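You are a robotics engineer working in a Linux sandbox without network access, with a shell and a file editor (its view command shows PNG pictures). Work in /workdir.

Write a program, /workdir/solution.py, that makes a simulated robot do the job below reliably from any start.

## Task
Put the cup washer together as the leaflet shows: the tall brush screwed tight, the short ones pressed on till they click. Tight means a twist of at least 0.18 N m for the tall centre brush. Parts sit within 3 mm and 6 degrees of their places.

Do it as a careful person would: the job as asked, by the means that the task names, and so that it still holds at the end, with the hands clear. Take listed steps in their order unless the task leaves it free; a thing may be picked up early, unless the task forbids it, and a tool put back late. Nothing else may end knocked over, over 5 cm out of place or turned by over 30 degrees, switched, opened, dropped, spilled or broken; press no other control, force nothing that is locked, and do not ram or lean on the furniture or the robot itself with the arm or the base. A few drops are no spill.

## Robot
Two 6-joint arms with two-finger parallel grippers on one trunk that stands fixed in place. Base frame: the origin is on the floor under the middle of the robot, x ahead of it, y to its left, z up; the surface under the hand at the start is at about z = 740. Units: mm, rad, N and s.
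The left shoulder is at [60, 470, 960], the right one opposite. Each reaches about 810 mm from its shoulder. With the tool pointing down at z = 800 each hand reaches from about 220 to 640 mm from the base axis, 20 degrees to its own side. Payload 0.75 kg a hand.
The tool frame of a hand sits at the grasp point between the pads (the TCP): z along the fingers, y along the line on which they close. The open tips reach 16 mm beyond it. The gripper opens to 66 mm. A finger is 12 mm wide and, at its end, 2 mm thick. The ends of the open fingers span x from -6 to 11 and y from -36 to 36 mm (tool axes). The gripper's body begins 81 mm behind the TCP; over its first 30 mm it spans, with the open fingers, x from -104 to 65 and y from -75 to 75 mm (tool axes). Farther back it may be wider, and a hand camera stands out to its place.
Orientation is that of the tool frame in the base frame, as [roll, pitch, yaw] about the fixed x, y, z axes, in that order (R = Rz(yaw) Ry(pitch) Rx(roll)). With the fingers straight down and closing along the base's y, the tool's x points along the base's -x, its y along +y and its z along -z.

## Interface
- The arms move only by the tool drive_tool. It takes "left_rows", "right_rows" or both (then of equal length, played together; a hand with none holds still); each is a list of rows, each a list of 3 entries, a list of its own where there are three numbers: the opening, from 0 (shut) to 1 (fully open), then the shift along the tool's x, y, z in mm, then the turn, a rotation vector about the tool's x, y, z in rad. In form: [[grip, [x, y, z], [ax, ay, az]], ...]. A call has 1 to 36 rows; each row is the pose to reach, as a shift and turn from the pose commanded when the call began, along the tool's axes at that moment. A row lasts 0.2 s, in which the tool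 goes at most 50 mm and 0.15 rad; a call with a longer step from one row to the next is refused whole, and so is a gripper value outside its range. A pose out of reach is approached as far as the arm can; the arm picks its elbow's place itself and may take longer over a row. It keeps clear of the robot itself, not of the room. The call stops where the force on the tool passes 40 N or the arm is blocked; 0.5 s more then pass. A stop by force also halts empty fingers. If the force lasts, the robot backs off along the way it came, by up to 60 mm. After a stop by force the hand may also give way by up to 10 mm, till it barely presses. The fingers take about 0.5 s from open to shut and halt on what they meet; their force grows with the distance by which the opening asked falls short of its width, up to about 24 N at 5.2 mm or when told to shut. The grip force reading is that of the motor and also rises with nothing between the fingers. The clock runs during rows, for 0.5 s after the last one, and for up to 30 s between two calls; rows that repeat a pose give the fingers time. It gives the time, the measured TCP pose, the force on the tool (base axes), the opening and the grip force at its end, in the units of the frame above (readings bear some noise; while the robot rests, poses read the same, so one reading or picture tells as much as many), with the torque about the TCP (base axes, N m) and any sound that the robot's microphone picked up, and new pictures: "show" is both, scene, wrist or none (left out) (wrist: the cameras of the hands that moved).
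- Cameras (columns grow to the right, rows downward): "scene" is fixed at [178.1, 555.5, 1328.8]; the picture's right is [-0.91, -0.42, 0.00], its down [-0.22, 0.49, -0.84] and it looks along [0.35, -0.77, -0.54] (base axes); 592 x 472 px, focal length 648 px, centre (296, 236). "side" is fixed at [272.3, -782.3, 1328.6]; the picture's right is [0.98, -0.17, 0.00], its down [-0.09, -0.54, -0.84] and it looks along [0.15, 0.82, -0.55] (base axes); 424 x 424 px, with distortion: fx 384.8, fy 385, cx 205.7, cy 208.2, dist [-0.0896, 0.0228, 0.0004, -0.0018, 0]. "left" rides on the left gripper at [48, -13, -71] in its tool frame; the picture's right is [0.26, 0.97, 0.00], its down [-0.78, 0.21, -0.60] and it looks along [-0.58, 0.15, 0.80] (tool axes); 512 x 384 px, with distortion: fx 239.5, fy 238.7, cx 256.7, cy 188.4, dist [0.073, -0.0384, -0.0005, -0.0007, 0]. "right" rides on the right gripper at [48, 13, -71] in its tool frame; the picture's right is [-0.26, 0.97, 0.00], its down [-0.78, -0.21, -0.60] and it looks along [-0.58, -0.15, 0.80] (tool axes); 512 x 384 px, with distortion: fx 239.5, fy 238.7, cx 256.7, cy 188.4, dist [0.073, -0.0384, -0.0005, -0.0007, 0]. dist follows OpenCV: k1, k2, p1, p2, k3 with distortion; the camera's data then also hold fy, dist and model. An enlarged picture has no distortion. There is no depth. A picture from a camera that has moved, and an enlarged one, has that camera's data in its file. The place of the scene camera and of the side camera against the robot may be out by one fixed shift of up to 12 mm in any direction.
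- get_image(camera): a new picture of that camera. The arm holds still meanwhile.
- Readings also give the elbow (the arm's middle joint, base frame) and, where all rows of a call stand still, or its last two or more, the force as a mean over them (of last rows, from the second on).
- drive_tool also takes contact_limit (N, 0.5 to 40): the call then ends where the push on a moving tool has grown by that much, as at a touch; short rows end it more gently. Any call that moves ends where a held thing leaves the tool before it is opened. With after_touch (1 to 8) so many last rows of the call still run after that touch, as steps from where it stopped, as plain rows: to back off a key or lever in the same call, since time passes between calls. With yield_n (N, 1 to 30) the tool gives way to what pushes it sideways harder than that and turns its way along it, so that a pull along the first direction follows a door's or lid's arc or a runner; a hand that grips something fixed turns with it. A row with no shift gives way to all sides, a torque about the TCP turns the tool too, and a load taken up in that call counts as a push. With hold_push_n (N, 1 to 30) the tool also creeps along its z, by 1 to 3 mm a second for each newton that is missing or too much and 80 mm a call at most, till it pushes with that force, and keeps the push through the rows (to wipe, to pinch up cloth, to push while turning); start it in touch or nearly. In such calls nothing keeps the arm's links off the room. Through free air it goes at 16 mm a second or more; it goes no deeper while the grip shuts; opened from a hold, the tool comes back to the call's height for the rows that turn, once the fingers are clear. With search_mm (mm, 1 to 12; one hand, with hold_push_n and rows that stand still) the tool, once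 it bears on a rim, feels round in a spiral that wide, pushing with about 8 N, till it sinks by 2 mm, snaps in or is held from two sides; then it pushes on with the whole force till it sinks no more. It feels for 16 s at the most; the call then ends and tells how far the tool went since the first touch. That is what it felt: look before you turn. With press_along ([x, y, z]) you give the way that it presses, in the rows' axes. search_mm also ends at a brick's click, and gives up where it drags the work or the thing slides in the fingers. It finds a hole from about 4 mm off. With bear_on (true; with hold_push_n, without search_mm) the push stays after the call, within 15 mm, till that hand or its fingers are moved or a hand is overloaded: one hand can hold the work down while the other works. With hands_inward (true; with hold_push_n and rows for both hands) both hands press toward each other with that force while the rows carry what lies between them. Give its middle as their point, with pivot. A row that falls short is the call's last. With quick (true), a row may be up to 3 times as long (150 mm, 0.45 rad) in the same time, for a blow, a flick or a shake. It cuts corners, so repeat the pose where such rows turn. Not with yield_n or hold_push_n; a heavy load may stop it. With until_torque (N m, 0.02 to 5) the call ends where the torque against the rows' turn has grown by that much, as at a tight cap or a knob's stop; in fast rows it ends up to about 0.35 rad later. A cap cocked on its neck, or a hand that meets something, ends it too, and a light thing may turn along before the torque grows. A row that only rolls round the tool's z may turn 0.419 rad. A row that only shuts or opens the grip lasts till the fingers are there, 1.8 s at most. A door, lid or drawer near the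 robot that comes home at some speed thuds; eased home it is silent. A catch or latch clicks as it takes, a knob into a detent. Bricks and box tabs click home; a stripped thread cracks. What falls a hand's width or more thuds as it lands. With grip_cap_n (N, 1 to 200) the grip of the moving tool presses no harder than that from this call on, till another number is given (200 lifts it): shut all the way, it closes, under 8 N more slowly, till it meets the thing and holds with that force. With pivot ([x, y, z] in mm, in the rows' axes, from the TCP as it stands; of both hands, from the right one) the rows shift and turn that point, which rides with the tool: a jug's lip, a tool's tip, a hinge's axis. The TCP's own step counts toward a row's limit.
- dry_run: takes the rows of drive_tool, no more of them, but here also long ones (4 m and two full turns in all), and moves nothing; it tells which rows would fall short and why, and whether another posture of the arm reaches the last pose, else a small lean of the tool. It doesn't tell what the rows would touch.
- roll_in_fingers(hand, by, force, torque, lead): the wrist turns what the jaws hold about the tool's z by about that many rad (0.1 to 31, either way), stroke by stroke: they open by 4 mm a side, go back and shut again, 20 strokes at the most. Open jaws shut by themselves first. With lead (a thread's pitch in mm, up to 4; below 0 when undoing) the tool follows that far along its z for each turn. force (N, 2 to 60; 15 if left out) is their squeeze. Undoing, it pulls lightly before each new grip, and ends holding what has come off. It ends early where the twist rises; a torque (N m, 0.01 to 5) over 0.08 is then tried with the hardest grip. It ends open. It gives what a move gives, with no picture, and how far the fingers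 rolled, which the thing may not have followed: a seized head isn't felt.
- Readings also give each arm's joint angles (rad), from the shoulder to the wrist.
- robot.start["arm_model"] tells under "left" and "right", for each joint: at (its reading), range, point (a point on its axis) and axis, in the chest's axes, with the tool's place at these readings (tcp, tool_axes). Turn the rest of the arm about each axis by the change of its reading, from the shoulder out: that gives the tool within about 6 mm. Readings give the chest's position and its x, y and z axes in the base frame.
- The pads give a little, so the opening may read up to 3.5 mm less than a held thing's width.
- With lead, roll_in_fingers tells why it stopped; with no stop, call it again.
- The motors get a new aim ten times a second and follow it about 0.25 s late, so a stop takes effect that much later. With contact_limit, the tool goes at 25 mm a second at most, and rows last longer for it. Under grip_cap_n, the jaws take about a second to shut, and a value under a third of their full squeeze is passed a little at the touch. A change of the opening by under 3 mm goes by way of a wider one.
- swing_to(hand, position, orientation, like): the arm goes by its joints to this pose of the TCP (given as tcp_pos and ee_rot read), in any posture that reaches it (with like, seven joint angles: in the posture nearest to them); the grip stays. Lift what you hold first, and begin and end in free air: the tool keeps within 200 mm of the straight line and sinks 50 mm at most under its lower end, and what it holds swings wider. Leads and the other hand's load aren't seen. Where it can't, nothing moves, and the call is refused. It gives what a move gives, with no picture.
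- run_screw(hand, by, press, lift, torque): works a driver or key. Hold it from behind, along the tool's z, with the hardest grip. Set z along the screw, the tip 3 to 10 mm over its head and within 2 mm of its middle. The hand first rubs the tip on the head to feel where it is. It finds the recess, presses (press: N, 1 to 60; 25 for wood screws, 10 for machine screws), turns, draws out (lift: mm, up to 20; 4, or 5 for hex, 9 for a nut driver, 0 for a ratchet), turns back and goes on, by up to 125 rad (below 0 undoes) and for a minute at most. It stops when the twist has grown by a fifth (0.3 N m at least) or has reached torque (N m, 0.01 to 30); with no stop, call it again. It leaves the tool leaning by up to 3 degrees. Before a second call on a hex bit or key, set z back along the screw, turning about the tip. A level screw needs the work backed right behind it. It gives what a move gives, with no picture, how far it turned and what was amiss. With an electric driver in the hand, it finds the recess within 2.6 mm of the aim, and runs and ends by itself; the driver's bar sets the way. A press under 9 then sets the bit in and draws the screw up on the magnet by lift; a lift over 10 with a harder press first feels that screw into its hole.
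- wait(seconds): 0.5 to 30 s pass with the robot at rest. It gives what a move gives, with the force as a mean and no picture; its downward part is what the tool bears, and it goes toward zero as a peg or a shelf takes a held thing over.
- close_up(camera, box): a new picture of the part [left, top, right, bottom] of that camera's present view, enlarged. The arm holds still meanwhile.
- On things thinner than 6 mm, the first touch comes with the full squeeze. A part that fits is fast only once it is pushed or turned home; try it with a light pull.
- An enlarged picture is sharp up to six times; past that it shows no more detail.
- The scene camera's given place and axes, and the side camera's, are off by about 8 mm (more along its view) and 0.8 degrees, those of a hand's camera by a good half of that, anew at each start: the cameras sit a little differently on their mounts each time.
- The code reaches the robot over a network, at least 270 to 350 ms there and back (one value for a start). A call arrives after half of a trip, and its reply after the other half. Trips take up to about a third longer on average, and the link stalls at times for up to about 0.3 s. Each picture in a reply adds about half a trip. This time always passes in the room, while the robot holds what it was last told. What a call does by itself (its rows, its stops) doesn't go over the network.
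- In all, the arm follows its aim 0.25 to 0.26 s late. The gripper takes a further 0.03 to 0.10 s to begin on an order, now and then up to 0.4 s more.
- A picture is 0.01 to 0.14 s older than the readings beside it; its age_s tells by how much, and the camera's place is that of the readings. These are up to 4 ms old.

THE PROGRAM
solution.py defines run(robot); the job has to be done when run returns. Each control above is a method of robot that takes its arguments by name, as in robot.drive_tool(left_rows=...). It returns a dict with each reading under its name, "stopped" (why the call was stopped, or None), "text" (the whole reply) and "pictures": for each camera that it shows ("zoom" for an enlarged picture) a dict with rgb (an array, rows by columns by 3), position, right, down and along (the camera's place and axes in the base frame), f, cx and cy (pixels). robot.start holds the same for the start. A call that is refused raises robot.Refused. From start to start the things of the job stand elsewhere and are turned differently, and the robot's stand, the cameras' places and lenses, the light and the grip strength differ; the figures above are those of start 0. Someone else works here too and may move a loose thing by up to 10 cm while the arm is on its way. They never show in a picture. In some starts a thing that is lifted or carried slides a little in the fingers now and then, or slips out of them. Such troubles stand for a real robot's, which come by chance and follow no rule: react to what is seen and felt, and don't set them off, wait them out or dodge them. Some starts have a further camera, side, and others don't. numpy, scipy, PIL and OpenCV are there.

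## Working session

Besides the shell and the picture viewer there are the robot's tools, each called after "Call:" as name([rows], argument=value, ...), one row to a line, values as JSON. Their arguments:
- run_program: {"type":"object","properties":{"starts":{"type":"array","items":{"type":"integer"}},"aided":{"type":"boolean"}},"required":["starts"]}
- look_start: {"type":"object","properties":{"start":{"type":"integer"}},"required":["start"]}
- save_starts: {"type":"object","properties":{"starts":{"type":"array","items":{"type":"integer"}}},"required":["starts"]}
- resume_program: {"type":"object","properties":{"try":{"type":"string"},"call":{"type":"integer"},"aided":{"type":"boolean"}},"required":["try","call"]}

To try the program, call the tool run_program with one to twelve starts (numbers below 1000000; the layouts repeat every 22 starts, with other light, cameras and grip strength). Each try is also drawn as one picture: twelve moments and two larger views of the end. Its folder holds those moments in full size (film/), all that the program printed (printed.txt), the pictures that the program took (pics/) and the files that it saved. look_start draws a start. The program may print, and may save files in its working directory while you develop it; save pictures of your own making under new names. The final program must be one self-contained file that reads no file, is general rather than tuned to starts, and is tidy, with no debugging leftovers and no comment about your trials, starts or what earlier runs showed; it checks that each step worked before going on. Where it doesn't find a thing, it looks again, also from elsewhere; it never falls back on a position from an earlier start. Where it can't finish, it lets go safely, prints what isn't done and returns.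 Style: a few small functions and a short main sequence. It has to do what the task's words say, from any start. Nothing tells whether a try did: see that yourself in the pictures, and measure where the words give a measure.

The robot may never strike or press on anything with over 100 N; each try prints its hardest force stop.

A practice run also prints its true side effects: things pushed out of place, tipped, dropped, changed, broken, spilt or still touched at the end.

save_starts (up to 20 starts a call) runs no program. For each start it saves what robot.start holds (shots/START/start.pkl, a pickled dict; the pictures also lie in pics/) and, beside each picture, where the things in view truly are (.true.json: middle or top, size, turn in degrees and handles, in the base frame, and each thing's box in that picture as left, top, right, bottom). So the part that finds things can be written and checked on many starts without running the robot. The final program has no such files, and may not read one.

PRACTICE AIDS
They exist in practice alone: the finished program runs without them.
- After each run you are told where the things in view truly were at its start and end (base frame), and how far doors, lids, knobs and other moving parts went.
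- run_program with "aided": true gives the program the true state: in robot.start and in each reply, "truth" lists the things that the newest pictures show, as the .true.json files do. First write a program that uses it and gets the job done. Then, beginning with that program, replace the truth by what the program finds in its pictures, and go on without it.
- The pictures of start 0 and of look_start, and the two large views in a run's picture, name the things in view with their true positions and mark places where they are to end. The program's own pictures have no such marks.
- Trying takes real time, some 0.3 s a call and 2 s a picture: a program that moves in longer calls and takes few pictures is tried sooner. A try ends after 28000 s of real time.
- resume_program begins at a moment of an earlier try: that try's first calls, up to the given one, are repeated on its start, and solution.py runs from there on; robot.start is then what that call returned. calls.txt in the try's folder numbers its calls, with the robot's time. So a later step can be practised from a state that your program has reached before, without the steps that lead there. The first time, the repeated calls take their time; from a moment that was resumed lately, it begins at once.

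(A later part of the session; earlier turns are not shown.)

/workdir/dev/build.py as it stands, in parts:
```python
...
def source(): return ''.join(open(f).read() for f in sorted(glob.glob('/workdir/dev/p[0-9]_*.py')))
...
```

Call:
run_program(starts=[0,1,2,3,5,6,7,8,9,10,11,12], aided=true)

```text
start 0: the program ran to its end; ended at 1316 s after 587 calls; force stops 0; side effects: none; picture: runs/018_start0/film.png
truly, at the start (base frame, mm): cup washer foot middle [535.0, -115.0, 759.0], turned -90.0 degrees; splash pan middle [382.0, -254.0, 749.0], turned -83.0 degrees; tie ring middle [358.0, -65.0, 746.0], turned -45.0 degrees; tall centre brush middle [460.0, 60.0, 821.0], turned 90.0 degrees; short side brush middle [318.0, 60.0, 806.0], turned 90.0 degrees; short side brush middle [386.0, 60.0, 806.0], turned 90.0 degrees; short side brush middle [534.0, 60.0, 806.0], turned 90.0 degrees; short side brush middle [592.0, 105.0, 798.0], turned 3.0 degrees; brush rack middle [460.0, 60.0, 750.0], turned -90.0 degrees; noodle box middle [385.0, -400.0, 757.0], turned -2.0 degrees
truly, at the end (base frame, mm): cup washer foot middle [350.0, -66.0, 759.0], turned -92.0 degrees; splash pan middle [349.0, -67.0, 765.0], turned 178.0 degrees; tie ring middle [350.0, -67.0, 862.0], turned -92.0 degrees; tall centre brush middle [350.0, -66.0, 833.0], turned 47.0 degrees; short side brush middle [404.0, -68.0, 818.0], turned 20.0 degrees; short side brush middle [348.0, -120.0, 818.0], turned 88.0 degrees; short side brush middle [296.0, -64.0, 818.0], turned 87.0 degrees; short side brush middle [352.0, -12.0, 818.0], turned -44.0 degrees; broth pack middle [365.0, -495.0, 772.0], turned -84.0 degrees; noodle box middle [385.0, -400.0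, 757.0], turned -2.0 degrees; kimchi jar middle [500.0, -490.0, 770.0], turned -90.0 degrees; brown carton left bottom flap middle [360.0, -640.0, 748.0], turned to 0.0 degrees (shut 90.0, open 0.0); mustard tub middle [535.0, -400.0, 760.0], turned -90.0 degrees; brown carton left wall middle [450.0, -640.0, 748.0], turned to 2.0 degrees (shut 90.0, open 0.0); brown carton front bottom flap middle [356.0, -675.0, 742.0], turned to 0.0 degrees (shut 90.0, open 0.0); brown carton middle [450.0, -675.0, 742.0], turned -90.0 degrees
truly, parts that move: brown carton left bottom flap turns from 90 (shut) to 0 (open) degrees: 0 at the start, 0 to 0 on the way, 0 at the end; brown carton left wall turns from 90 (shut) to 0 (open) degrees: 2 at the start, 2 to 2 on the way, 2 at the end; brown carton front bottom flap turns from 90 (shut) to 0 (open) degrees: 0 at the start, 0 to 0 on the way, 0 at the end; brown carton left top flap turns from 90 (shut) to 0 (open) degrees: 0 at the start, 0 to 0 on the way, 0 at the end

start 1: the program ran to its end; ended at 1599 s after 701 calls; force stops 0; side effects: none; picture: runs/018_start1/film.png
truly, at the start (base frame, mm): cup washer foot middle [535.0, 35.0, 759.0], turned -90.0 degrees; splash pan middle [380.0, -84.0, 749.0], turned -85.0 degrees; tie ring middle [358.0, 85.0, 746.0], turned -45.0 degrees; tall centre brush middle [449.0, 235.0, 821.0], turned 91.0 degrees; short side brush middle [307.0, 233.0, 806.0], turned 91.0 degrees; short side brush middle [375.0, 234.0, 806.0], turned 91.0 degrees; short side brush middle [523.0, 236.0, 806.0], turned 91.0 degrees; short side brush middle [591.0, 237.0, 806.0], turned 91.0 degrees; brush rack middle [449.0, 235.0, 750.0], turned -89.0 degrees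; noodle box middle [385.0, -250.0, 757.0], turned -2.0 degrees; broth pack middle [365.0, -345.0, 772.0], turned -84.0 degrees
truly, at the end (base frame, mm): cup washer foot middle [393.0, 67.0, 759.0], turned -93.0 degrees; splash pan middle [392.0, 66.0, 765.0], turned -93.0 degrees; tie ring middle [392.0, 67.0, 862.0], turned -3.0 degrees; tall centre brush middle [393.0, 67.0, 833.0], turned 48.0 degrees; short side brush middle [390.0, 13.0, 818.0], turned 53.0 degrees; short side brush middle [447.0, 64.0, 818.0], turned 110.0 degrees; short side brush middle [339.0, 70.0, 818.0], turned 156.0 degrees; short side brush middle [396.0, 121.0, 818.0], turned 43.0 degrees; brown carton left bottom flap middle [360.0, -490.0, 748.0], turned to 0.0 degrees (shut 90.0, open 0.0); brown carton front bottom flap middle [356.0, -525.0, 742.0], turned to 0.0 degrees (shut 90.0, open 0.0); broth pack middle [365.0, -345.0, 772.0], turned -84.0 degrees; brown carton left wall middle [450.0, -490.0, 748.0], turned to 2.0 degrees (shut 90.0, open 0.0); brown carton middle [450.0, -525.0, 742.0], turned -90.0 degrees; kimchi jar middle [500.0, -340.0, 770.0], turned -90.0 degrees; brown carton left top flap middle [540.0, -490.0, 748.0], turned to 0.0 degrees (shut 90.0, open 0.0); brown carton back bottom flap middle [356.0, -675.0, 751.0], turned to 0.0 degrees (shut 90.0, open 0.0)
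truly, parts that move: brown carton left bottom flap turns from 90 (shut) to 0 (open) degrees: 0 at the start, 0 to 0 on the way, 0 at the end; brown carton front bottom flap turns from 90 (shut) to 0 (open) degrees: 0 at the start, 0 to 0 on the way, 0 at the end; brown carton left wall turns from 90 (shut) to 0 (open) degrees: 2 at the start, 2 to 2 on the way, 2 at the end; brown carton left top flap turns from 90 (shut) to 0 (open) degrees: 0 at the start, 0 to 0 on the way, 0 at the end; brown carton back bottom flap turns from 90 (shut) to 0 (open) degrees: 0 at the start, 0 to 0 on the way, 0 at the end; brown carton front top flap turns from 90 (shut) to 0 (open) degrees: 0 at the start, 0 to 0 on the way, 0 at the end; brown carton back top flap turns from 90 (shut) to 0 (open) degrees: 0 at the start, 0 to 0 on the way, 0 at the end; brown carton back wall turns from 90 (shut) to 0 (open) degrees: 178 at the start, 178 to 178 on the way, 178 at the end

start 2: the program ran to its end; ended at 1297 s after 574 calls; force stops 0; side effects: none; picture: runs/018_start2/film.png
truly, at the start (base frame, mm): cup washer foot middle [485.0, -15.0, 759.0], turned -90.0 degrees; splash pan middle [337.0, -162.0, 749.0], turned -87.0 degrees; tie ring middle [308.0, 35.0, 746.0], turned -45.0 degrees; tall centre brush middle [410.0, 160.0, 821.0], turned 90.0 degrees; short side brush middle [223.0, 168.0, 798.0], turned 101.0 degrees; short side brush middle [335.0, 205.0, 798.0], turned -97.0 degrees; short side brush middle [504.0, 200.0, 798.0], turned -123.0 degrees; short side brush middle [559.0, 113.0, 798.0], turned -93.0 degrees; brush rack middle [410.0, 160.0, 750.0], turned -90.0 degrees; noodle box middle [335.0, -300.0, 757.0], turned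 -2.0 degrees
truly, at the end (base frame, mm): cup washer foot middle [352.0, 34.0, 759.0], turned -90.0 degrees; splash pan middle [352.0, 34.0, 765.0], turned -91.0 degrees; tie ring middle [353.0, 34.0, 862.0], turned -1.0 degrees; tall centre brush middle [352.0, 34.0, 833.0], turned 51.0 degrees; short side brush middle [298.0, 34.0, 818.0], turned -79.0 degrees; short side brush middle [351.0, -20.0, 818.0], turned -167.0 degrees; short side brush middle [406.0, 33.0, 818.0], turned -101.0 degrees; short side brush middle [352.0, 88.0, 818.0], turned -139.0 degrees; broth pack middle [315.0, -395.0, 772.0], turned -84.0 degrees; brown carton left bottom flap middle [310.0, -540.0, 748.0], turned to 0.0 degrees (shut 90.0, open 0.0); brown carton left wall middle [400.0, -540.0, 748.0], turned to 2.0 degrees (shut 90.0, open 0.0); kimchi jar middle [450.0, -390.0, 770.0], turned -90.0 degrees; brown carton front bottom flap middle [306.0, -575.0, 742.0], turned to 0.0 degrees (shut 90.0, open 0.0); brown carton middle [400.0, -575.0, 742.0], turned -90.0 degrees; brown carton left top flap middle [490.0, -540.0, 748.0], turned to 0.0 degrees (shut 90.0, open 0.0); noodle box middle [335.0, -300.0, 757.0], turned -2.0 degrees
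truly, parts that move: brown carton left wall turns from 90 (shut) to 0 (open) degrees: 2 at the start, 2 to 2 on the way, 2 at the end; brown carton left bottom flap turns from 90 (shut) to 0 (open) degrees: 0 at the start, 0 to 0 on the way, 0 at the end; brown carton front bottom flap turns from 90 (shut) to 0 (open) degrees: 0 at the start, 0 to 0 on the way, 0 at the end; brown carton left top flap turns from 90 (shut) to 0 (open) degrees: 0 at the start, 0 to 0 on the way, 0 at the end; brown carton front top flap turns from 90 (shut) to 0 (open) degrees: 0 at the start, 0 to 0 on the way, 0 at the end

start 3: the program ran to its end; ended at 1336 s after 595 calls; force stops 0; side effects: none; picture: runs/018_start3/film.png
truly, at the start (base frame, mm): cup washer foot middle [535.0, -115.0, 759.0], turned -90.0 degrees; splash pan middle [363.0, -245.0, 749.0], turned -79.0 degrees; tie ring middle [358.0, -65.0, 746.0], turned -45.0 degrees; tall centre brush middle [460.0, 60.0, 821.0], turned 90.0 degrees; short side brush middle [288.0, 106.0, 798.0], turned -157.0 degrees; short side brush middle [386.0, 60.0, 806.0], turned 90.0 degrees; short side brush middle [537.0, 40.0, 806.0], turned -122.0 degrees; short side brush middle [592.0, 105.0, 798.0], turned -23.0 degrees; noodle box middle [385.0, -400.0, 757.0], turned -2.0 degrees; brush rack middle [460.0, 60.0, 750.0], turned -90.0 degrees
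truly, at the end (base frame, mm): cup washer foot middle [346.0, -65.0, 759.0], turned -92.0 degrees; splash pan middle [346.0, -66.0, 765.0], turned 178.0 degrees; tie ring middle [346.0, -65.0, 862.0], turned -1.0 degrees; tall centre brush middle [346.0, -65.0, 833.0], turned 31.0 degrees; short side brush middle [344.0, -119.0, 818.0], turned 155.0 degrees; short side brush middle [400.0, -67.0, 818.0], turned 20.0 degrees; short side brush middle [292.0, -63.0, 818.0], turned -102.0 degrees; short side brush middle [348.0, -11.0, 818.0], turned -93.0 degrees; broth pack middle [365.0, -495.0, 772.0], turned -84.0 degrees; noodle box middle [385.0, -400.0, 757.0], turned -2.0 degrees; kimchi jar middle [500.0, -490.0, 770.0], turned -90.0 degrees; brown carton left bottom flap middle [360.0, -640.0, 748.0], turned to 0.0 degrees (shut 90.0, open 0.0); mustard tub middle [535.0, -400.0, 760.0], turned -90.0 degrees; brown carton left wall middle [450.0, -640.0, 748.0], turned to 2.0 degrees (shut 90.0, open 0.0); brown carton front bottom flap middle [356.0, -675.0, 742.0], turned to 0.0 degrees (shut 90.0, open 0.0); brown carton middle [450.0, -675.0, 742.0], turned -90.0 degrees
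truly, parts that move: brown carton left bottom flap turns from 90 (shut) to 0 (open) degrees: 0 at the start, 0 to 0 on the way, 0 at the end; brown carton left wall turns from 90 (shut) to 0 (open) degrees: 2 at the start, 2 to 2 on the way, 2 at the end; brown carton front bottom flap turns from 90 (shut) to 0 (open) degrees: 0 at the start, 0 to 0 on the way, 0 at the end; brown carton left top flap turns from 90 (shut) to 0 (open) degrees: 0 at the start, 0 to 0 on the way, 0 at the end; brown carton front top flap turns from 90 (shut) to 0 (open) degrees: 0 at the start, 0 to 0 on the way, 0 at the end

start 5: the program ran to its end; ended at 1631 s after 685 calls; force stops 0; side effects: none; picture: runs/018_start5/film.png
truly, at the start (base frame, mm): cup washer foot middle [535.0, 35.0, 759.0], turned -90.0 degrees; splash pan middle [363.0, -96.0, 749.0], turned -77.0 degrees; tie ring middle [358.0, 85.0, 746.0], turned -45.0 degrees; tall centre brush middle [460.0, 210.0, 821.0], turned 90.0 degrees; short side brush middle [278.0, 232.0, 798.0], turned 132.0 degrees; short side brush middle [386.0, 210.0, 806.0], turned 90.0 degrees; short side brush middle [529.0, 185.0, 806.0], turned -66.0 degrees; short side brush middle [609.0, 184.0, 806.0], turned 65.0 degrees; brush rack middle [460.0, 210.0, 750.0], turned -90.0 degrees; noodle box middle [385.0, -250.0, 757.0], turned -2.0 degrees; mustard tub middle [535.0, -250.0, 760.0], turned -90.0 degrees; broth pack middle [365.0, -345.0, 772.0], turned -84.0 degrees; kimchi jar middle [500.0, -340.0, 770.0], turned -90.0 degrees; cup washer leaflet middle [745.0, 15.0, 873.0], turned -90.0 degrees
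truly, at the end (base frame, mm): cup washer foot middle [394.0, 69.0, 759.0], turned -93.0 degrees; splash pan middle [394.0, 69.0, 765.0], turned -93.0 degrees; tie ring middle [393.0, 69.0, 862.0], turned -3.0 degrees; tall centre brush middle [394.0, 69.0, 833.0], turned 47.0 degrees; short side brush middle [391.0, 15.0, 818.0], turned 37.0 degrees; short side brush middle [448.0, 66.0, 818.0], turned 131.0 degrees; short side brush middle [340.0, 72.0, 818.0], turned 24.0 degrees; short side brush middle [397.0, 123.0, 818.0], turned 54.0 degrees; brown carton left bottom flap middle [360.0, -490.0, 748.0], turned to 0.0 degrees (shut 90.0, open 0.0); brown carton front bottom flap middle [356.0, -525.0, 742.0], turned to 0.0 degrees (shut 90.0, open 0.0); broth pack middle [365.0, -345.0, 772.0], turned -84.0 degrees; brown carton left wall middle [450.0, -490.0, 748.0], turned to 2.0 degrees (shut 90.0, open 0.0); brown carton middle [450.0, -525.0, 742.0], turned -90.0 degrees; kimchi jar middle [500.0, -340.0, 770.0], turned -90.0 degrees; brown carton left top flap middle [540.0, -490.0, 748.0], turned to 0.0 degrees (shut 90.0, open 0.0); brown carton back bottom flap middle [356.0, -675.0, 751.0], turned to 0.0 degrees (shut 90.0, open 0.0)
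truly, parts that move: brown carton left bottom flap turns from 90 (shut) to 0 (open) degrees: 0 at the start, 0 to 0 on the way, 0 at the end; brown carton front bottom flap turns from 90 (shut) to 0 (open) degrees: 0 at the start, 0 to 0 on the way, 0 at the end; brown carton left wall turns from 90 (shut) to 0 (open) degrees: 2 at the start, 2 to 2 on the way, 2 at the end; brown carton left top flap turns from 90 (shut) to 0 (open) degrees: 0 at the start, 0 to 0 on the way, 0 at the end; brown carton back bottom flap turns from 90 (shut) to 0 (open) degrees: 0 at the start, 0 to 0 on the way, 0 at the end; brown carton front top flap turns from 90 (shut) to 0 (open) degrees: 0 at the start, 0 to 0 on the way, 0 at the end; brown carton back top flap turns from 90 (shut) to 0 (open) degrees: 0 at the start, 0 to 0 on the way, 0 at the end

start 6: the program ran to its end; ended at 1541 s after 625 calls; force stops 0; side effects: none; picture: runs/018_start6/film.png
truly, at the start (base frame, mm): cup washer foot middle [540.0, -74.0, 759.0], turned -93.0 degrees; splash pan middle [401.0, -213.0, 749.0], turned -80.0 degrees; tie ring middle [358.0, -15.0, 746.0], turned -45.0 degrees; tall centre brush middle [460.0, 110.0, 821.0], turned 90.0 degrees; short side brush middle [318.0, 110.0, 806.0], turned 90.0 degrees; short side brush middle [383.0, 153.0, 798.0], turned 172.0 degrees; short side brush middle [534.0, 110.0, 806.0], turned 90.0 degrees; short side brush middle [602.0, 110.0, 806.0], turned 90.0 degrees; brush rack middle [460.0, 110.0, 750.0], turned -90.0 degrees; noodle box middle [385.0, -350.0, 757.0], turned -2.0 degrees; broth pack middle [365.0, -445.0, 772.0], turned -84.0 degrees; mustard tub middle [535.0, -350.0, 760.0],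 turned -90.0 degrees; kimchi jar middle [500.0, -440.0, 770.0], turned -90.0 degrees
truly, at the end (base frame, mm): cup washer foot middle [346.0, -14.0, 759.0], turned -95.0 degrees; splash pan middle [346.0, -14.0, 765.0], turned -5.0 degrees; tie ring middle [564.0, -236.0, 746.0], turned -91.0 degrees; tall centre brush middle [337.0, -1.0, 833.0], turned 64.0 degrees; short side brush middle [318.0, 110.0, 806.0], turned 90.0 degrees; short side brush middle [383.0, 153.0, 798.0], turned 172.0 degrees; short side brush middle [534.0, 110.0, 806.0], turned 90.0 degrees; short side brush middle [602.0, 110.0, 806.0], turned 90.0 degrees; brush rack middle [460.0, 110.0, 750.0], turned -90.0 degrees; noodle box middle [385.0, -350.0, 757.0], turned -2.0 degrees; mustard tub middle [535.0, -350.0, 760.0], turned -90.0 degrees; cup washer leaflet middle [745.0, -85.0, 873.0], turned -90.0 degrees; broth pack middle [365.0, -445.0, 772.0], turned -84.0 degrees; kimchi jar middle [500.0, -440.0, 770.0], turned -90.0 degrees
truly, parts that move: brown carton left bottom flap turns from 90 (shut) to 0 (open) degrees: 0 at the start, 0 to 0 on the way, 0 at the end; brown carton left wall turns from 90 (shut) to 0 (open) degrees: 2 at the start, 2 to 2 on the way, 2 at the end; brown carton front bottom flap turns from 90 (shut) to 0 (open) degrees: 0 at the start, 0 to 0 on the way, 0 at the end; brown carton left top flap turns from 90 (shut) to 0 (open) degrees: 0 at the start, 0 to 0 on the way, 0 at the end; brown carton front top flap turns from 90 (shut) to 0 (open) degrees: 0 at the start, 0 to 0 on the way, 0 at the end

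start 7: the program ran to its end; ended at 2414 s after 1044 calls; force stops 0; side effects: none; picture: runs/018_start7/film.png
truly, at the start (base frame, mm): cup washer foot middle [485.0, -65.0, 759.0], turned -90.0 degrees; splash pan middle [326.0, -200.0, 749.0], turned -70.0 degrees; tie ring middle [308.0, -15.0, 746.0], turned -45.0 degrees; tall centre brush middle [410.0, 110.0, 821.0], turned 90.0 degrees; short side brush middle [276.0, 136.0, 806.0], turned 27.0 degrees; short side brush middle [336.0, 110.0, 806.0], turned 90.0 degrees; short side brush middle [484.0, 127.0, 806.0], turned -21.0 degrees; short side brush middle [573.0, 26.0, 760.0], turned -165.0 degrees; brush rack middle [410.0, 110.0, 750.0], turned -90.0 degrees; noodle box middle [335.0, -350.0, 757.0], turned -2.0 degrees
truly, at the end (base frame, mm): cup washer foot middle [292.0, -11.0, 759.0], turned -90.0 degrees; splash pan middle [293.0, -11.0, 765.0], turned 180.0 degrees; tie ring middle [292.0, -11.0, 862.0], turned 0.0 degrees; tall centre brush middle [292.0, -11.0, 833.0], turned 27.0 degrees; short side brush middle [346.0, -11.0, 818.0], turned 74.0 degrees; short side brush middle [238.0, -11.0, 818.0], turned 141.0 degrees; short side brush middle [292.0, -65.0, 818.0], turned -65.0 degrees; short side brush middle [293.0, 43.0, 818.0], turned -170.0 degrees; broth pack middle [315.0, -445.0, 772.0], turned -84.0 degrees; kimchi jar middle [450.0, -440.0, 770.0], turned -90.0 degrees; brown carton left bottom flap middle [310.0, -590.0, 748.0], turned to 0.0 degrees (shut 90.0, open 0.0); brown carton left wall middle [400.0, -590.0, 748.0], turned to 2.0 degrees (shut 90.0, open 0.0); noodle box middle [335.0, -350.0, 757.0], turned -2.0 degrees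; brown carton front bottom flap middle [306.0, -625.0, 742.0], turned to 0.0 degrees (shut 90.0, open 0.0); brown carton middle [400.0, -625.0, 742.0], turned -90.0 degrees; brown carton left top flap middle [490.0, -590.0, 748.0], turned to 0.0 degrees (shut 90.0, open 0.0)
truly, parts that move: brown carton left wall turns from 90 (shut) to 0 (open) degrees: 2 at the start, 2 to 2 on the way, 2 at the end; brown carton left bottom flap turns from 90 (shut) to 0 (open) degrees: 0 at the start, 0 to 0 on the way, 0 at the end; brown carton front bottom flap turns from 90 (shut) to 0 (open) degrees: 0 at the start, 0 to 0 on the way, 0 at the end; brown carton left top flap turns from 90 (shut) to 0 (open) degrees: 0 at the start, 0 to 0 on the way, 0 at the end; brown carton front top flap turns from 90 (shut) to 0 (open) degrees: 0 at the start, 0 to 0 on the way, 0 at the end

start 8: the program ran to its end; ended at 1363 s after 619 calls; force stops 0; side effects: none; picture: runs/018_start8/film.png
truly, at the start (base frame, mm): cup washer foot middle [541.0, -41.0, 759.0], turned -94.0 degrees; splash pan middle [366.0, -202.0, 749.0], turned -75.0 degrees; tie ring middle [358.0, -15.0, 746.0], turned -45.0 degrees; tall centre brush middle [460.0, 110.0, 821.0], turned 90.0 degrees; short side brush middle [279.0, 130.0, 798.0], turned -131.0 degrees; short side brush middle [386.0, 110.0, 806.0], turned 90.0 degrees; short side brush middle [534.0, 110.0, 806.0], turned 90.0 degrees; short side brush middle [600.0, 153.0, 798.0], turned 79.0 degrees; brush rack middle [460.0, 110.0, 750.0], turned -90.0 degrees; noodle box middle [385.0, -350.0, 757.0], turned -2.0 degrees; mustard tub middle [535.0, -350.0, 760.0], turned -90.0 degrees; broth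 pack middle [365.0, -445.0, 772.0], turned -84.0 degrees; kimchi jar middle [500.0, -440.0, 770.0], turned -90.0 degrees
truly, at the end (base frame, mm): cup washer foot middle [349.0, -14.0, 759.0], turned -98.0 degrees; splash pan middle [349.0, -14.0, 765.0], turned -98.0 degrees; tie ring middle [348.0, -15.0, 862.0], turned -8.0 degrees; tall centre brush middle [349.0, -14.0, 833.0], turned 48.0 degrees; short side brush middle [295.0, -7.0, 818.0], turned -136.0 degrees; short side brush middle [402.0, -22.0, 818.0], turned 127.0 degrees; short side brush middle [341.0, -68.0, 818.0], turned 59.0 degrees; short side brush middle [356.0, 39.0, 818.0], turned 48.0 degrees; broth pack middle [365.0, -445.0, 772.0], turned -84.0 degrees; kimchi jar middle [500.0, -440.0, 770.0], turned -90.0 degrees; brown carton left bottom flap middle [360.0, -590.0, 748.0], turned to 0.0 degrees (shut 90.0, open 0.0); noodle box middle [385.0, -350.0, 757.0], turned -2.0 degrees; brown carton left wall middle [450.0, -590.0, 748.0], turned to 2.0 degrees (shut 90.0, open 0.0); brown carton front bottom flap middle [356.0, -625.0, 742.0], turned to 0.0 degrees (shut 90.0, open 0.0); brown carton middle [450.0, -625.0, 742.0], turned -90.0 degrees; brown carton left top flap middle [540.0, -590.0, 748.0], turned to 0.0 degrees (shut 90.0, open 0.0)
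truly, parts that move: brown carton left bottom flap turns from 90 (shut) to 0 (open) degrees: 0 at the start, 0 to 0 on the way, 0 at the end; brown carton left wall turns from 90 (shut) to 0 (open) degrees: 2 at the start, 2 to 2 on the way, 2 at the end; brown carton front bottom flap turns from 90 (shut) to 0 (open) degrees: 0 at the start, 0 to 0 on the way, 0 at the end; brown carton left top flap turns from 90 (shut) to 0 (open) degrees: 0 at the start, 0 to 0 on the way, 0 at the end

start 9: the program ran to its end; ended at 2271 s after 946 calls; force stops 0; side effects: none; picture: runs/018_start9/film.png
truly, at the start (base frame, mm): cup washer foot middle [526.0, -33.0, 759.0], turned -92.0 degrees; splash pan middle [375.0, -140.0, 749.0], turned -78.0 degrees; tie ring middle [348.0, 40.0, 746.0], turned -1.0 degrees; tall centre brush middle [499.0, 172.0, 821.0], turned 94.0 degrees; short side brush middle [292.0, 200.0, 798.0], turned -67.0 degrees; short side brush middle [401.0, 180.0, 806.0], turned -41.0 degrees; short side brush middle [515.0, 94.0, 798.0], turned 173.0 degrees; short side brush middle [713.0, 179.0, 798.0], turned 48.0 degrees; brush rack middle [460.0, 160.0, 750.0], turned -90.0 degrees; noodle box middle [385.0, -300.0, 757.0], turned -2.0 degrees; broth pack middle [365.0, -395.0, 772.0], turned -84.0 degrees
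truly, at the end (base frame, mm): cup washer foot middle [350.0, 36.0, 759.0], turned -96.0 degrees; splash pan middle [350.0, 36.0, 765.0], turned 174.0 degrees; tie ring middle [351.0, 36.0, 862.0], turned -6.0 degrees; tall centre brush middle [350.0, 36.0, 833.0], turned 45.0 degrees; short side brush middle [403.0, 31.0, 818.0], turned 128.0 degrees; short side brush middle [344.0, -17.0, 818.0], turned -104.0 degrees; short side brush middle [296.0, 42.0, 818.0], turned 164.0 degrees; short side brush middle [355.0, 90.0, 818.0], turned -71.0 degrees; broth pack middle [365.0, -395.0, 772.0], turned -84.0 degrees; brown carton left bottom flap middle [360.0, -540.0, 748.0], turned to 0.0 degrees (shut 90.0, open 0.0); brown carton left wall middle [450.0, -540.0, 748.0], turned to 2.0 degrees (shut 90.0, open 0.0); brown carton front bottom flap middle [356.0, -575.0, 742.0], turned to 0.0 degrees (shut 90.0, open 0.0); kimchi jar middle [500.0, -390.0, 770.0], turned -90.0 degrees; brown carton middle [450.0, -575.0, 742.0], turned -90.0 degrees; noodle box middle [385.0, -300.0, 757.0], turned -2.0 degrees; brown carton left top flap middle [540.0, -540.0, 748.0], turned to 0.0 degrees (shut 90.0, open 0.0)
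truly, parts that move: brown carton left bottom flap turns from 90 (shut) to 0 (open) degrees: 0 at the start, 0 to 0 on the way, 0 at the end; brown carton left wall turns from 90 (shut) to 0 (open) degrees: 2 at the start, 2 to 2 on the way, 2 at the end; brown carton front bottom flap turns from 90 (shut) to 0 (open) degrees: 0 at the start, 0 to 0 on the way, 0 at the end; brown carton left top flap turns from 90 (shut) to 0 (open) degrees: 0 at the start, 0 to 0 on the way, 0 at the end; brown carton front top flap turns from 90 (shut) to 0 (open) degrees: 0 at the start, 0 to 0 on the way, 0 at the end

start 10: the program ran to its end; ended at 1623 s after 696 calls; force stops 0; side effects: none; picture: runs/018_start10/film.png
truly, at the start (base frame, mm): cup washer foot middle [535.0, -115.0, 759.0], turned -90.0 degrees; splash pan middle [330.0, -273.0, 749.0], turned -1.0 degrees; tie ring middle [358.0, -65.0, 746.0], turned -45.0 degrees; tall centre brush middle [460.0, 60.0, 821.0], turned 90.0 degrees; short side brush middle [318.0, 60.0, 806.0], turned 90.0 degrees; short side brush middle [386.0, 60.0, 806.0], turned 90.0 degrees; short side brush middle [531.0, 104.0, 798.0], turned -60.0 degrees; short side brush middle [526.0, 7.0, 798.0], turned -16.0 degrees; brush rack middle [460.0, 60.0, 750.0], turned -90.0 degrees; noodle box middle [385.0, -400.0, 757.0], turned -2.0 degrees; mustard tub middle [535.0, -400.0, 760.0], turned -90.0 degrees; broth pack middle [365.0, -495.0, 772.0], turned -84.0 degrees
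truly, at the end (base frame, mm): cup washer foot middle [350.0, -64.0, 759.0], turned -92.0 degrees; splash pan middle [351.0, -64.0, 765.0], turned -92.0 degrees; tie ring middle [351.0, -65.0, 862.0], turned 178.0 degrees; tall centre brush middle [350.0, -64.0, 833.0], turned 47.0 degrees; short side brush middle [404.0, -66.0, 818.0], turned 20.0 degrees; short side brush middle [348.0, -118.0, 818.0], turned 87.0 degrees; short side brush middle [296.0, -62.0, 818.0], turned -37.0 degrees; short side brush middle [352.0, -10.0, 818.0], turned -39.0 degrees; broth pack middle [365.0, -495.0, 772.0], turned -84.0 degrees; noodle box middle [385.0, -400.0, 757.0], turned -2.0 degrees; kimchi jar middle [500.0, -490.0, 770.0], turned -90.0 degrees; brown carton left bottom flap middle [360.0, -640.0, 748.0], turned to 0.0 degrees (shut 90.0, open 0.0); brown carton left wall middle [450.0, -640.0, 748.0], turned to 2.0 degrees (shut 90.0, open 0.0); mustard tub middle [535.0, -400.0, 760.0], turned -90.0 degrees; brown carton front bottom flap middle [356.0, -675.0, 742.0], turned to 0.0 degrees (shut 90.0, open 0.0); brown carton middle [450.0, -675.0, 742.0], turned -90.0 degrees
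truly, parts that move: brown carton left bottom flap turns from 90 (shut) to 0 (open) degrees: 0 at the start, 0 to 0 on the way, 0 at the end; brown carton left wall turns from 90 (shut) to 0 (open) degrees: 2 at the start, 2 to 2 on the way, 2 at the end; brown carton front bottom flap turns from 90 (shut) to 0 (open) degrees: 0 at the start, 0 to 0 on the way, 0 at the end; brown carton left top flap turns from 90 (shut) to 0 (open) degrees: 0 at the start, 0 to 0 on the way, 0 at the end

start 11: the program ran to its end; ended at 1428 s after 645 calls; force stops 0; side effects: none; picture: runs/018_start11/film.png
truly, at the start (base frame, mm): cup washer foot middle [535.0, -115.0, 759.0], turned -90.0 degrees; splash pan middle [383.0, -250.0, 749.0], turned -77.0 degrees; tie ring middle [358.0, -65.0, 746.0], turned -45.0 degrees; tall centre brush middle [460.0, 60.0, 821.0], turned 90.0 degrees; short side brush middle [293.0, 105.0, 798.0], turned 158.0 degrees; short side brush middle [386.0, 60.0, 806.0], turned 90.0 degrees; short side brush middle [544.0, -21.0, 772.0], turned 36.0 degrees; short side brush middle [613.0, 74.0, 806.0], turned 75.0 degrees; brush rack middle [460.0, 60.0, 750.0], turned -90.0 degrees; noodle box middle [385.0, -400.0, 757.0], turned -2.0 degrees; broth pack middle [365.0, -495.0, 772.0], turned -84.0 degrees
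truly, at the end (base frame, mm): cup washer foot middle [358.0, -64.0, 759.0], turned -92.0 degrees; splash pan middle [358.0, -64.0, 765.0], turned 179.0 degrees; tie ring middle [358.0, -64.0, 862.0], turned -92.0 degrees; tall centre brush middle [358.0, -64.0, 833.0], turned 28.0 degrees; short side brush middle [304.0, -63.0, 818.0], turned -18.0 degrees; short side brush middle [356.0, -118.0, 818.0], turned 94.0 degrees; short side brush middle [412.0, -66.0, 818.0], turned 145.0 degrees; short side brush middle [359.0, -10.0, 818.0], turned 51.0 degrees; broth pack middle [365.0, -495.0, 772.0], turned -84.0 degrees; noodle box middle [385.0, -400.0, 757.0], turned -2.0 degrees; kimchi jar middle [500.0, -490.0, 770.0], turned -90.0 degrees; brown carton left bottom flap middle [360.0, -640.0, 748.0], turned to 0.0 degrees (shut 90.0, open 0.0); mustard tub middle [535.0, -400.0, 760.0], turned -90.0 degrees; brown carton left wall middle [450.0, -640.0, 748.0], turned to 2.0 degrees (shut 90.0, open 0.0); brown carton front bottom flap middle [356.0, -675.0, 742.0], turned to 0.0 degrees (shut 90.0, open 0.0); brown carton middle [450.0, -675.0, 742.0], turned -90.0 degrees
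truly, parts that move: brown carton left bottom flap turns from 90 (shut) to 0 (open) degrees: 0 at the start, 0 to 0 on the way, 0 at the end; brown carton left wall turns from 90 (shut) to 0 (open) degrees: 2 at the start, 2 to 2 on the way, 2 at the end; brown carton front bottom flap turns from 90 (shut) to 0 (open) degrees: 0 at the start, 0 to 0 on the way, 0 at the end; brown carton left top flap turns from 90 (shut) to 0 (open) degrees: 0 at the start, 0 to 0 on the way, 0 at the end; brown carton front top flap turns from 90 (shut) to 0 (open) degrees: 0 at the start, 0 to 0 on the way, 0 at the end

start 12: the program ran to its end; ended at 1841 s after 771 calls; force stops 0; side effects: none; picture: runs/018_start12/film.png
truly, at the start (base frame, mm): cup washer foot middle [535.0, -15.0, 759.0], turned -90.0 degrees; splash pan middle [368.0, -139.0, 749.0], turned -81.0 degrees; tie ring middle [358.0, 35.0, 746.0], turned -45.0 degrees; tall centre brush middle [460.0, 160.0, 821.0], turned 90.0 degrees; short side brush middle [318.0, 160.0, 806.0], turned 90.0 degrees; short side brush middle [386.0, 160.0, 806.0], turned 90.0 degrees; short side brush middle [534.0, 160.0, 806.0], turned 90.0 degrees; short side brush middle [602.0, 160.0, 806.0], turned 90.0 degrees; noodle box middle [385.0, -300.0, 757.0], turned -2.0 degrees; brush rack middle [460.0, 160.0, 750.0], turned -90.0 degrees; mustard tub middle [535.0, -300.0, 760.0], turned -90.0 degrees; broth pack middle [365.0, -395.0, 772.0], turned -84.0 degrees; kimchi jar middle [500.0, -390.0, 770.0], turned -90.0 degrees; cup washer leaflet middle [741.0, -25.0, 873.0], turned -91.0 degrees
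truly, at the end (base frame, mm): cup washer foot middle [351.0, 34.0, 759.0], turned -90.0 degrees; splash pan middle [350.0, 33.0, 765.0], turned -90.0 degrees; tie ring middle [531.0, -186.0, 746.0], turned -43.0 degrees; tall centre brush middle [351.0, 34.0, 833.0], turned 49.0 degrees; short side brush middle [351.0, -12.0, 835.0], turned 56.0 degrees; short side brush middle [386.0, 160.0, 806.0], turned 90.0 degrees; short side brush middle [534.0, 160.0, 806.0], turned 90.0 degrees; short side brush middle [602.0, 160.0, 806.0], turned 90.0 degrees; noodle box middle [385.0, -300.0, 757.0], turned -2.0 degrees; mustard tub middle [535.0, -300.0, 760.0], turned -90.0 degrees; broth pack middle [365.0, -395.0, 772.0], turned -84.0 degrees; kimchi jar middle [500.0, -390.0, 770.0], turned -90.0 degrees; brush rack middle [460.0, 160.0, 750.0], turned -90.0 degrees; cup washer leaflet middle [741.0, -25.0, 873.0], turned -91.0 degrees
truly, parts that move: brown carton left bottom flap turns from 90 (shut) to 0 (open) degrees: 0 at the start, 0 to 0 on the way, 0 at the end; brown carton left wall turns from 90 (shut) to 0 (open) degrees: 2 at the start, 2 to 2 on the way, 2 at the end; brown carton front bottom flap turns from 90 (shut) to 0 (open) degrees: 0 at the start, 0 to 0 on the way, 0 at the end; brown carton left top flap turns from 90 (shut) to 0 (open) degrees: 0 at the start, 0 to 0 on the way, 0 at the end; brown carton front top flap turns from 90 (shut) to 0 (open) degrees: 0 at the start, 0 to 0 on the way, 0 at the end
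```

```bash
cd /workdir
python -c "
import sys;sys.path.insert(0,'dev');import build;open('dev/v018.py','w').write(build.source())"
for d in runs/018_*; do echo == $d $(grep END $d/out.txt); grep -n "Mishap\|heard: [^s]\|Stopped\|REFUSED\|Traceback" $d/out.txt | cut -c1-150; done
```

```text
== runs/018_start0 #587 t=1316 END real 1803 {'swing_to': 7, 'drive_tool': 1434, 'close_up': 112}
== runs/018_start1 #701 t=1599 END real 2076 {'swing_to': 8, 'drive_tool': 1649, 'close_up': 140}
17:Mishap: the tie ring is not in the fingers
19:Mishap: stopped in row 1 (right hand): the held thing left the tool; the commanded pose is now the measured one
== runs/018_start10 #696 t=1623 END real 2143 {'swing_to': 9, 'drive_tool': 1710, 'close_up': 137}
48:Mishap: stopped in row 11 (left hand): the held thing left the tool; the commanded pose is now the measured one
== runs/018_start11 #645 t=1428 END real 1943 {'swing_to': 8, 'drive_tool': 1528, 'close_up': 116}
== runs/018_start12 #771 t=1841 END real 2617 {'swing_to': 13, 'drive_tool': 2024, 'close_up': 178}
22:Mishap: the foot is not where it should be
120:Mishap: the short brush does not go on
130:Mishap: of the parts I find only: foot, ring, short, short, short
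139:Mishap: of the parts I find only: foot, ring, short, short, short
140:Traceback (most recent call last):
== runs/018_start2 #574 t=1297 END real 1805 {'swing_to': 7, 'drive_tool': 1426, 'close_up': 110}
== runs/018_start3 #595 t=1336 END real 1828 {'swing_to': 8, 'drive_tool': 1449, 'close_up': 106}
== runs/018_start5 #685 t=1631 END real 2246 {'swing_to': 9, 'drive_tool': 1802, 'close_up': 155}
17:Mishap: the fingers do not get round the tie ring
== runs/018_start6 #625 t=1540 END real 2131 {'swing_to': 13, 'drive_tool': 1482, 'close_up': 161}
68:Mishap: the tall brush is not where it should be
78:Mishap: of the parts I find only: foot, ring, short, short, short, short
92:Mishap: the tall brush is not where it should be
102:Mishap: of the parts I find only: foot, ring, short, short, short, short
103:Traceback (most recent call last):
== runs/018_start7 #1044 t=2414 END real 3264 {'swing_to': 11, 'drive_tool': 2695, 'close_up': 188}
17:Mishap: the tie ring is not in the fingers
19:Mishap: stopped in row 1 (right hand): the held thing left the tool; the commanded pose is now the measured one
74:Mishap: the splash pan does not go on
== runs/018_start8 #619 t=1363 END real 1874 {'swing_to': 7, 'drive_tool': 1513, 'close_up': 108}
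== runs/018_start9 #946 t=2270 END real 3148 {'swing_to': 14, 'drive_tool': 2460, 'close_up': 216}
29:Mishap: the foot is not where it should be
167:Mishap: stopped in row 11 (right hand): the held thing left the tool; the commanded pose is now the measured one
178:Mishap: stopped in row 12 (right hand): the held thing left the tool; the commanded pose is now the measured one
```

```bash
cd /workdir && awk '/STEP mount tall/,0' runs/018_start6/out.txt | cut -c1-170 | head -42; echo ...; awk '/STEP mount short/,0' runs/018_start12/out.txt | cut -c1-170 | head -30
```

```text
#228 t=538 STEP mount tall real 925
#228 t=538 GRASP tall left eff 0.31 [455. 114. 891.] -> [341. -12. 903.] tilt 0.00 0.00
#235 t=559   refit 1 tall [454.6 114.1 820.9] tilt 0.1 err [-5.4  4.1 -0.1] truetilt 0 sup 0.83 x [-0.4 -0.  -0.3] [-0. -0. -0.]
#237 t=561   refit 1 tall [454.1 114.4 820.7] tilt 0.1 err [-5.9  4.4 -0.3] truetilt 0 sup 0.79 x [-0.6  0.3 -0.2] [-0.  0. -0.]
#241 t=570   feel 0 short -2.1 [-0.7 -0.1 -2.1] w 48.1
#243 t=573   width 26.6 32.3 off [ 0.3 -0.7  1.8  0.   0.2 -0.1]
#247 t=581   refit 1 tall [339.4 -10.6 876.5] tilt 0.1 err [-5.6  5.4  4.5] truetilt 1 sup 0.36 x [-0.7  0.2 -0.2] [-0. -0. -0.]
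#247 t=581   refit 1 foot [340.4 -10.9 758.5] tilt 0.2 err [-5.6  3.1 -0.5] truetilt 0 sup 0.57 x [-0.1  0.1 -0.2] [0.  0.  0.1]
#249 t=586   feel 20 short 20.3 [ 0.7  0.  20.3] w 26.1
#250 t=586   refit 1 tall [341.3 -11.1 853.8] tilt 0.4 err [-5.7  4.9  5.8] truetilt 1 sup 0.37 x [-0.2 -0.   0. ] [ 0. -0. -0.]
#250 t=586   refit 1 foot [340.7 -10.8 758.6] tilt 0.3 err [-5.3  3.2 -0.4] truetilt 0 sup 0.60 x [0.2 0.1 0.2] [0.  0.1 0.1]
#252 t=590   feel 20 short 22.7 [ 0.3  0.1 22.7] w 26.1
#257 t=600   feel 0 short 9.0 [0.1 1.5 9. ] w 26.1
#263 t=611   feel 0 short 8.6 [-2.5  0.7  8.6] w 26.1
#269 t=621   feel 0 short 8.7 [-0.7 -1.5  8.7] w 26.1
#275 t=633   feel 0 short 8.7 [ 1.6 -1.   8.7] w 26.0
#281 t=644   feel 0 short 8.9 [2.8 1.7 8.9] w 26.0
#287 t=655   feel 0 short 8.8 [2.  3.3 8.8] w 26.0
#293 t=666   feel 0 short 9.1 [ 1.2 -2.9  9.1] w 26.4
#297 t=674   feel 0 short 17.3 [-2.3 -2.  17.3] w 26.4
#301 t=681   feel 0 short 19.1 [-0.2 -0.4 19.1] w 26.4
#305 t=688   feel 0 short 19.0 [ 0.1 -1.2 19. ] w 26.4
#309 t=695   feel 0 short 19.1 [ 0.8 -0.7 19.1] w 26.4
#313 t=702   feel 0 short 19.1 [-0.5 -1.1 19.1] w 26.4
#319 t=712   feel 0 short 5.2 [ 0.2 -0.9  5.2] w 26.4
#320 t=715   press 3 [336.6  -9.5 906.6] ''
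#330 t=743   refit 1 tall [340.3 -11.3 837.6] tilt 0.3 err [  3.3 -10.3   4.6] truetilt 0 sup 0.07 x [-0.4 -0.4  0. ] [ 0. -0.  0.]
Mishap: the tall brush is not where it should be
#421 t=974   found foot [340.7 -10.8 758.6] tilt 0.3 err [-5.3  3.2 -0.4] truetilt 0 sup 0.20
#421 t=974   found ring [ 560.4 -232.   745.3] tilt 0.1 err [-3.6  4.  -0.7] truetilt 0 sup 0.20
#421 t=974   found tall [340.3 -11.3 837.6] tilt 0.3 err [  3.3 -10.3   4.6] truetilt 0 sup 0.20
#421 t=974   found short [529.1 114.4 805.2] tilt 0.3 err [-4.9  4.4 -0.8] truetilt 0 sup 0.20
#421 t=974   found short [312.6 113.5 806.1] tilt 0.2 err [-5.4  3.5  0.1] truetilt 0 sup 0.20
#421 t=974   found short [596.8 114.5 805.5] tilt 0.2 err [-5.2  4.5 -0.5] truetilt 0 sup 0.20
#421 t=974   found short [377.5 156.8 797.1] tilt 0.1 err [-5.5  3.8 -0.9] truetilt 0 sup 0.20
      [-0.   0.2  0.7  1.2  0.7 -1.6  0.  -0.3 -2.  -1. ] [-0.9  2.7 -2.3] [-0.   0.2  0.1]
      [-0.2  0.  -0.   1.3  0.9 -4.8  0.1  0.7 -0.4 -1.5] [ 3.2  1.5 -5.1] [0.  0.1 0. ]
Mishap: of the parts I find only: foot, ring, short, short, short, short
#512 t=1231   found foot [340.7 -11.1 758.6] tilt 0.3 err [-5.3  2.9 -0.4] truetilt 0 sup 0.31
#512 t=1231   found ring [ 560.2 -232.4  746. ] tilt 0.1 err [-3.8  3.6  0. ] truetilt 0 sup 0.46
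#512 t=1231   found tall [ 662.6 -122.1  776.1] tilt 86.9 err [ 325.6 -121.1  -56.9] truetilt 0 sup 0.24
#512 t=1231   found short [528.4 114.1 805.4] tilt 0.3 err [-5.6  4.1 -0.6] truetilt 0 sup 0.48
...
#451 t=1070 STEP mount short real 1554
#451 t=1070 GRASP short left eff 0.41 [314. 159. 865.] -> [347. -22. 875.] tilt 0.00 0.01
#456 t=1087   refit 1 short [314.  159.3 807.2] tilt 0.2 err [-4.  -0.7  1.2] truetilt 0 sup 0.54 x [ 0.2  0.2 -0. ] [-0. -0. -0.]
#458 t=1090   refit 1 short [313.6 159.3 807.2] tilt 0.1 err [-4.4 -0.7  1.2] truetilt 0 sup 0.63 x [-0.4  0.   0. ] [-0.  0. -0.]
#462 t=1098   feel 0 short -0.1 [-0.3 -0.7 -0.1] w 31.9
#464 t=1101   width 11.7 31.2 off [-0.2 -0.6  0.   0.1 -0.1 -0.1]
#470 t=1117   refit 1 short [346.5 -20.5 859.9] tilt 0.3 err [-3.5  0.5  0.9] truetilt 1 sup 0.52 x [-0.4  0.2 -0.1] [ 0. -0. -0.]
#470 t=1117   refit 1 foot [346.1  32.8 758.6] tilt 0.3 err [-4.9 -1.2 -0.4] truetilt 0 sup 0.60 x [-0.   0.3 -0. ] [-0. -0.  0.]
#472 t=1122   feel 24 short 25.6 [ 0.1 -0.5 25.6] w 11.7
#473 t=1122   refit 1 short [346.6 -22.1 843.7] tilt 0.2 err [-4.4  0.9  2.7] truetilt 1 sup 0.53 x [-0.2 -0.1  0.3] [ 0.  0. -0.]
#473 t=1122   refit 1 foot [347.   34.1 758.5] tilt 0.2 err [-4.   0.1 -0.5] truetilt 0 sup 0.57 x [ 0.9  1.2 -0.1] [-0.1 -0.  -0. ]
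#475 t=1126   feel 24 short 20.4 [ 0.7 -0.  20.4] w 11.7
#478 t=1132   feel 0 short 22.6 [ 0.6 -0.5 22.6] w 11.7
#483 t=1140   feel 0 short 18.6 [ 1.2 -1.3 18.6] w 11.8
#488 t=1150   feel 0 short 18.6 [ 1.2 -1.6 18.6] w 11.8
#493 t=1159   feel 0 short 19.0 [ 0.4 -2.2 19. ] w 11.8
#498 t=1168   feel 0 short 18.9 [-0.6 -1.5 18.9] w 11.8
#503 t=1178   feel 0 short 18.5 [ 0.7 -2.  18.5] w 11.7
#508 t=1187   feel 0 short 18.3 [ 0.6 -2.  18.3] w 11.7
#515 t=1201   feel 0 short 0.7 [ 2.1 -0.5  0.7] w 11.8
#516 t=1203   press 8 [356.5 -21.2 875.6] ''
#517 t=1206   press 14 [356.8 -21.5 875.4] ''
#518 t=1208   press 20 [356.6 -21.2 875.3] ''
#523 t=1218   feel 0 short 17.6 [ 1.6 -1.6 17.6] w 11.8
#528 t=1228   feel 0 short 17.7 [ 0.6 -0.2 17.7] w 11.8
#533 t=1237   feel 0 short 17.6 [ 0.6 -1.  17.6] w 11.8
#538 t=1247   feel 0 short 17.7 [ 0.3 -1.3 17.7] w 11.8
#543 t=1256   feel 0 short 17.3 [ 1.1 -1.8 17.3] w 11.8
#548 t=1266   feel 0 short 17.5 [ 0.7 -1.2 17.5] w 11.8
#553 t=1275   feel 0 short 17.5 [ 0.7 -1.2 17.5] w 11.8
```

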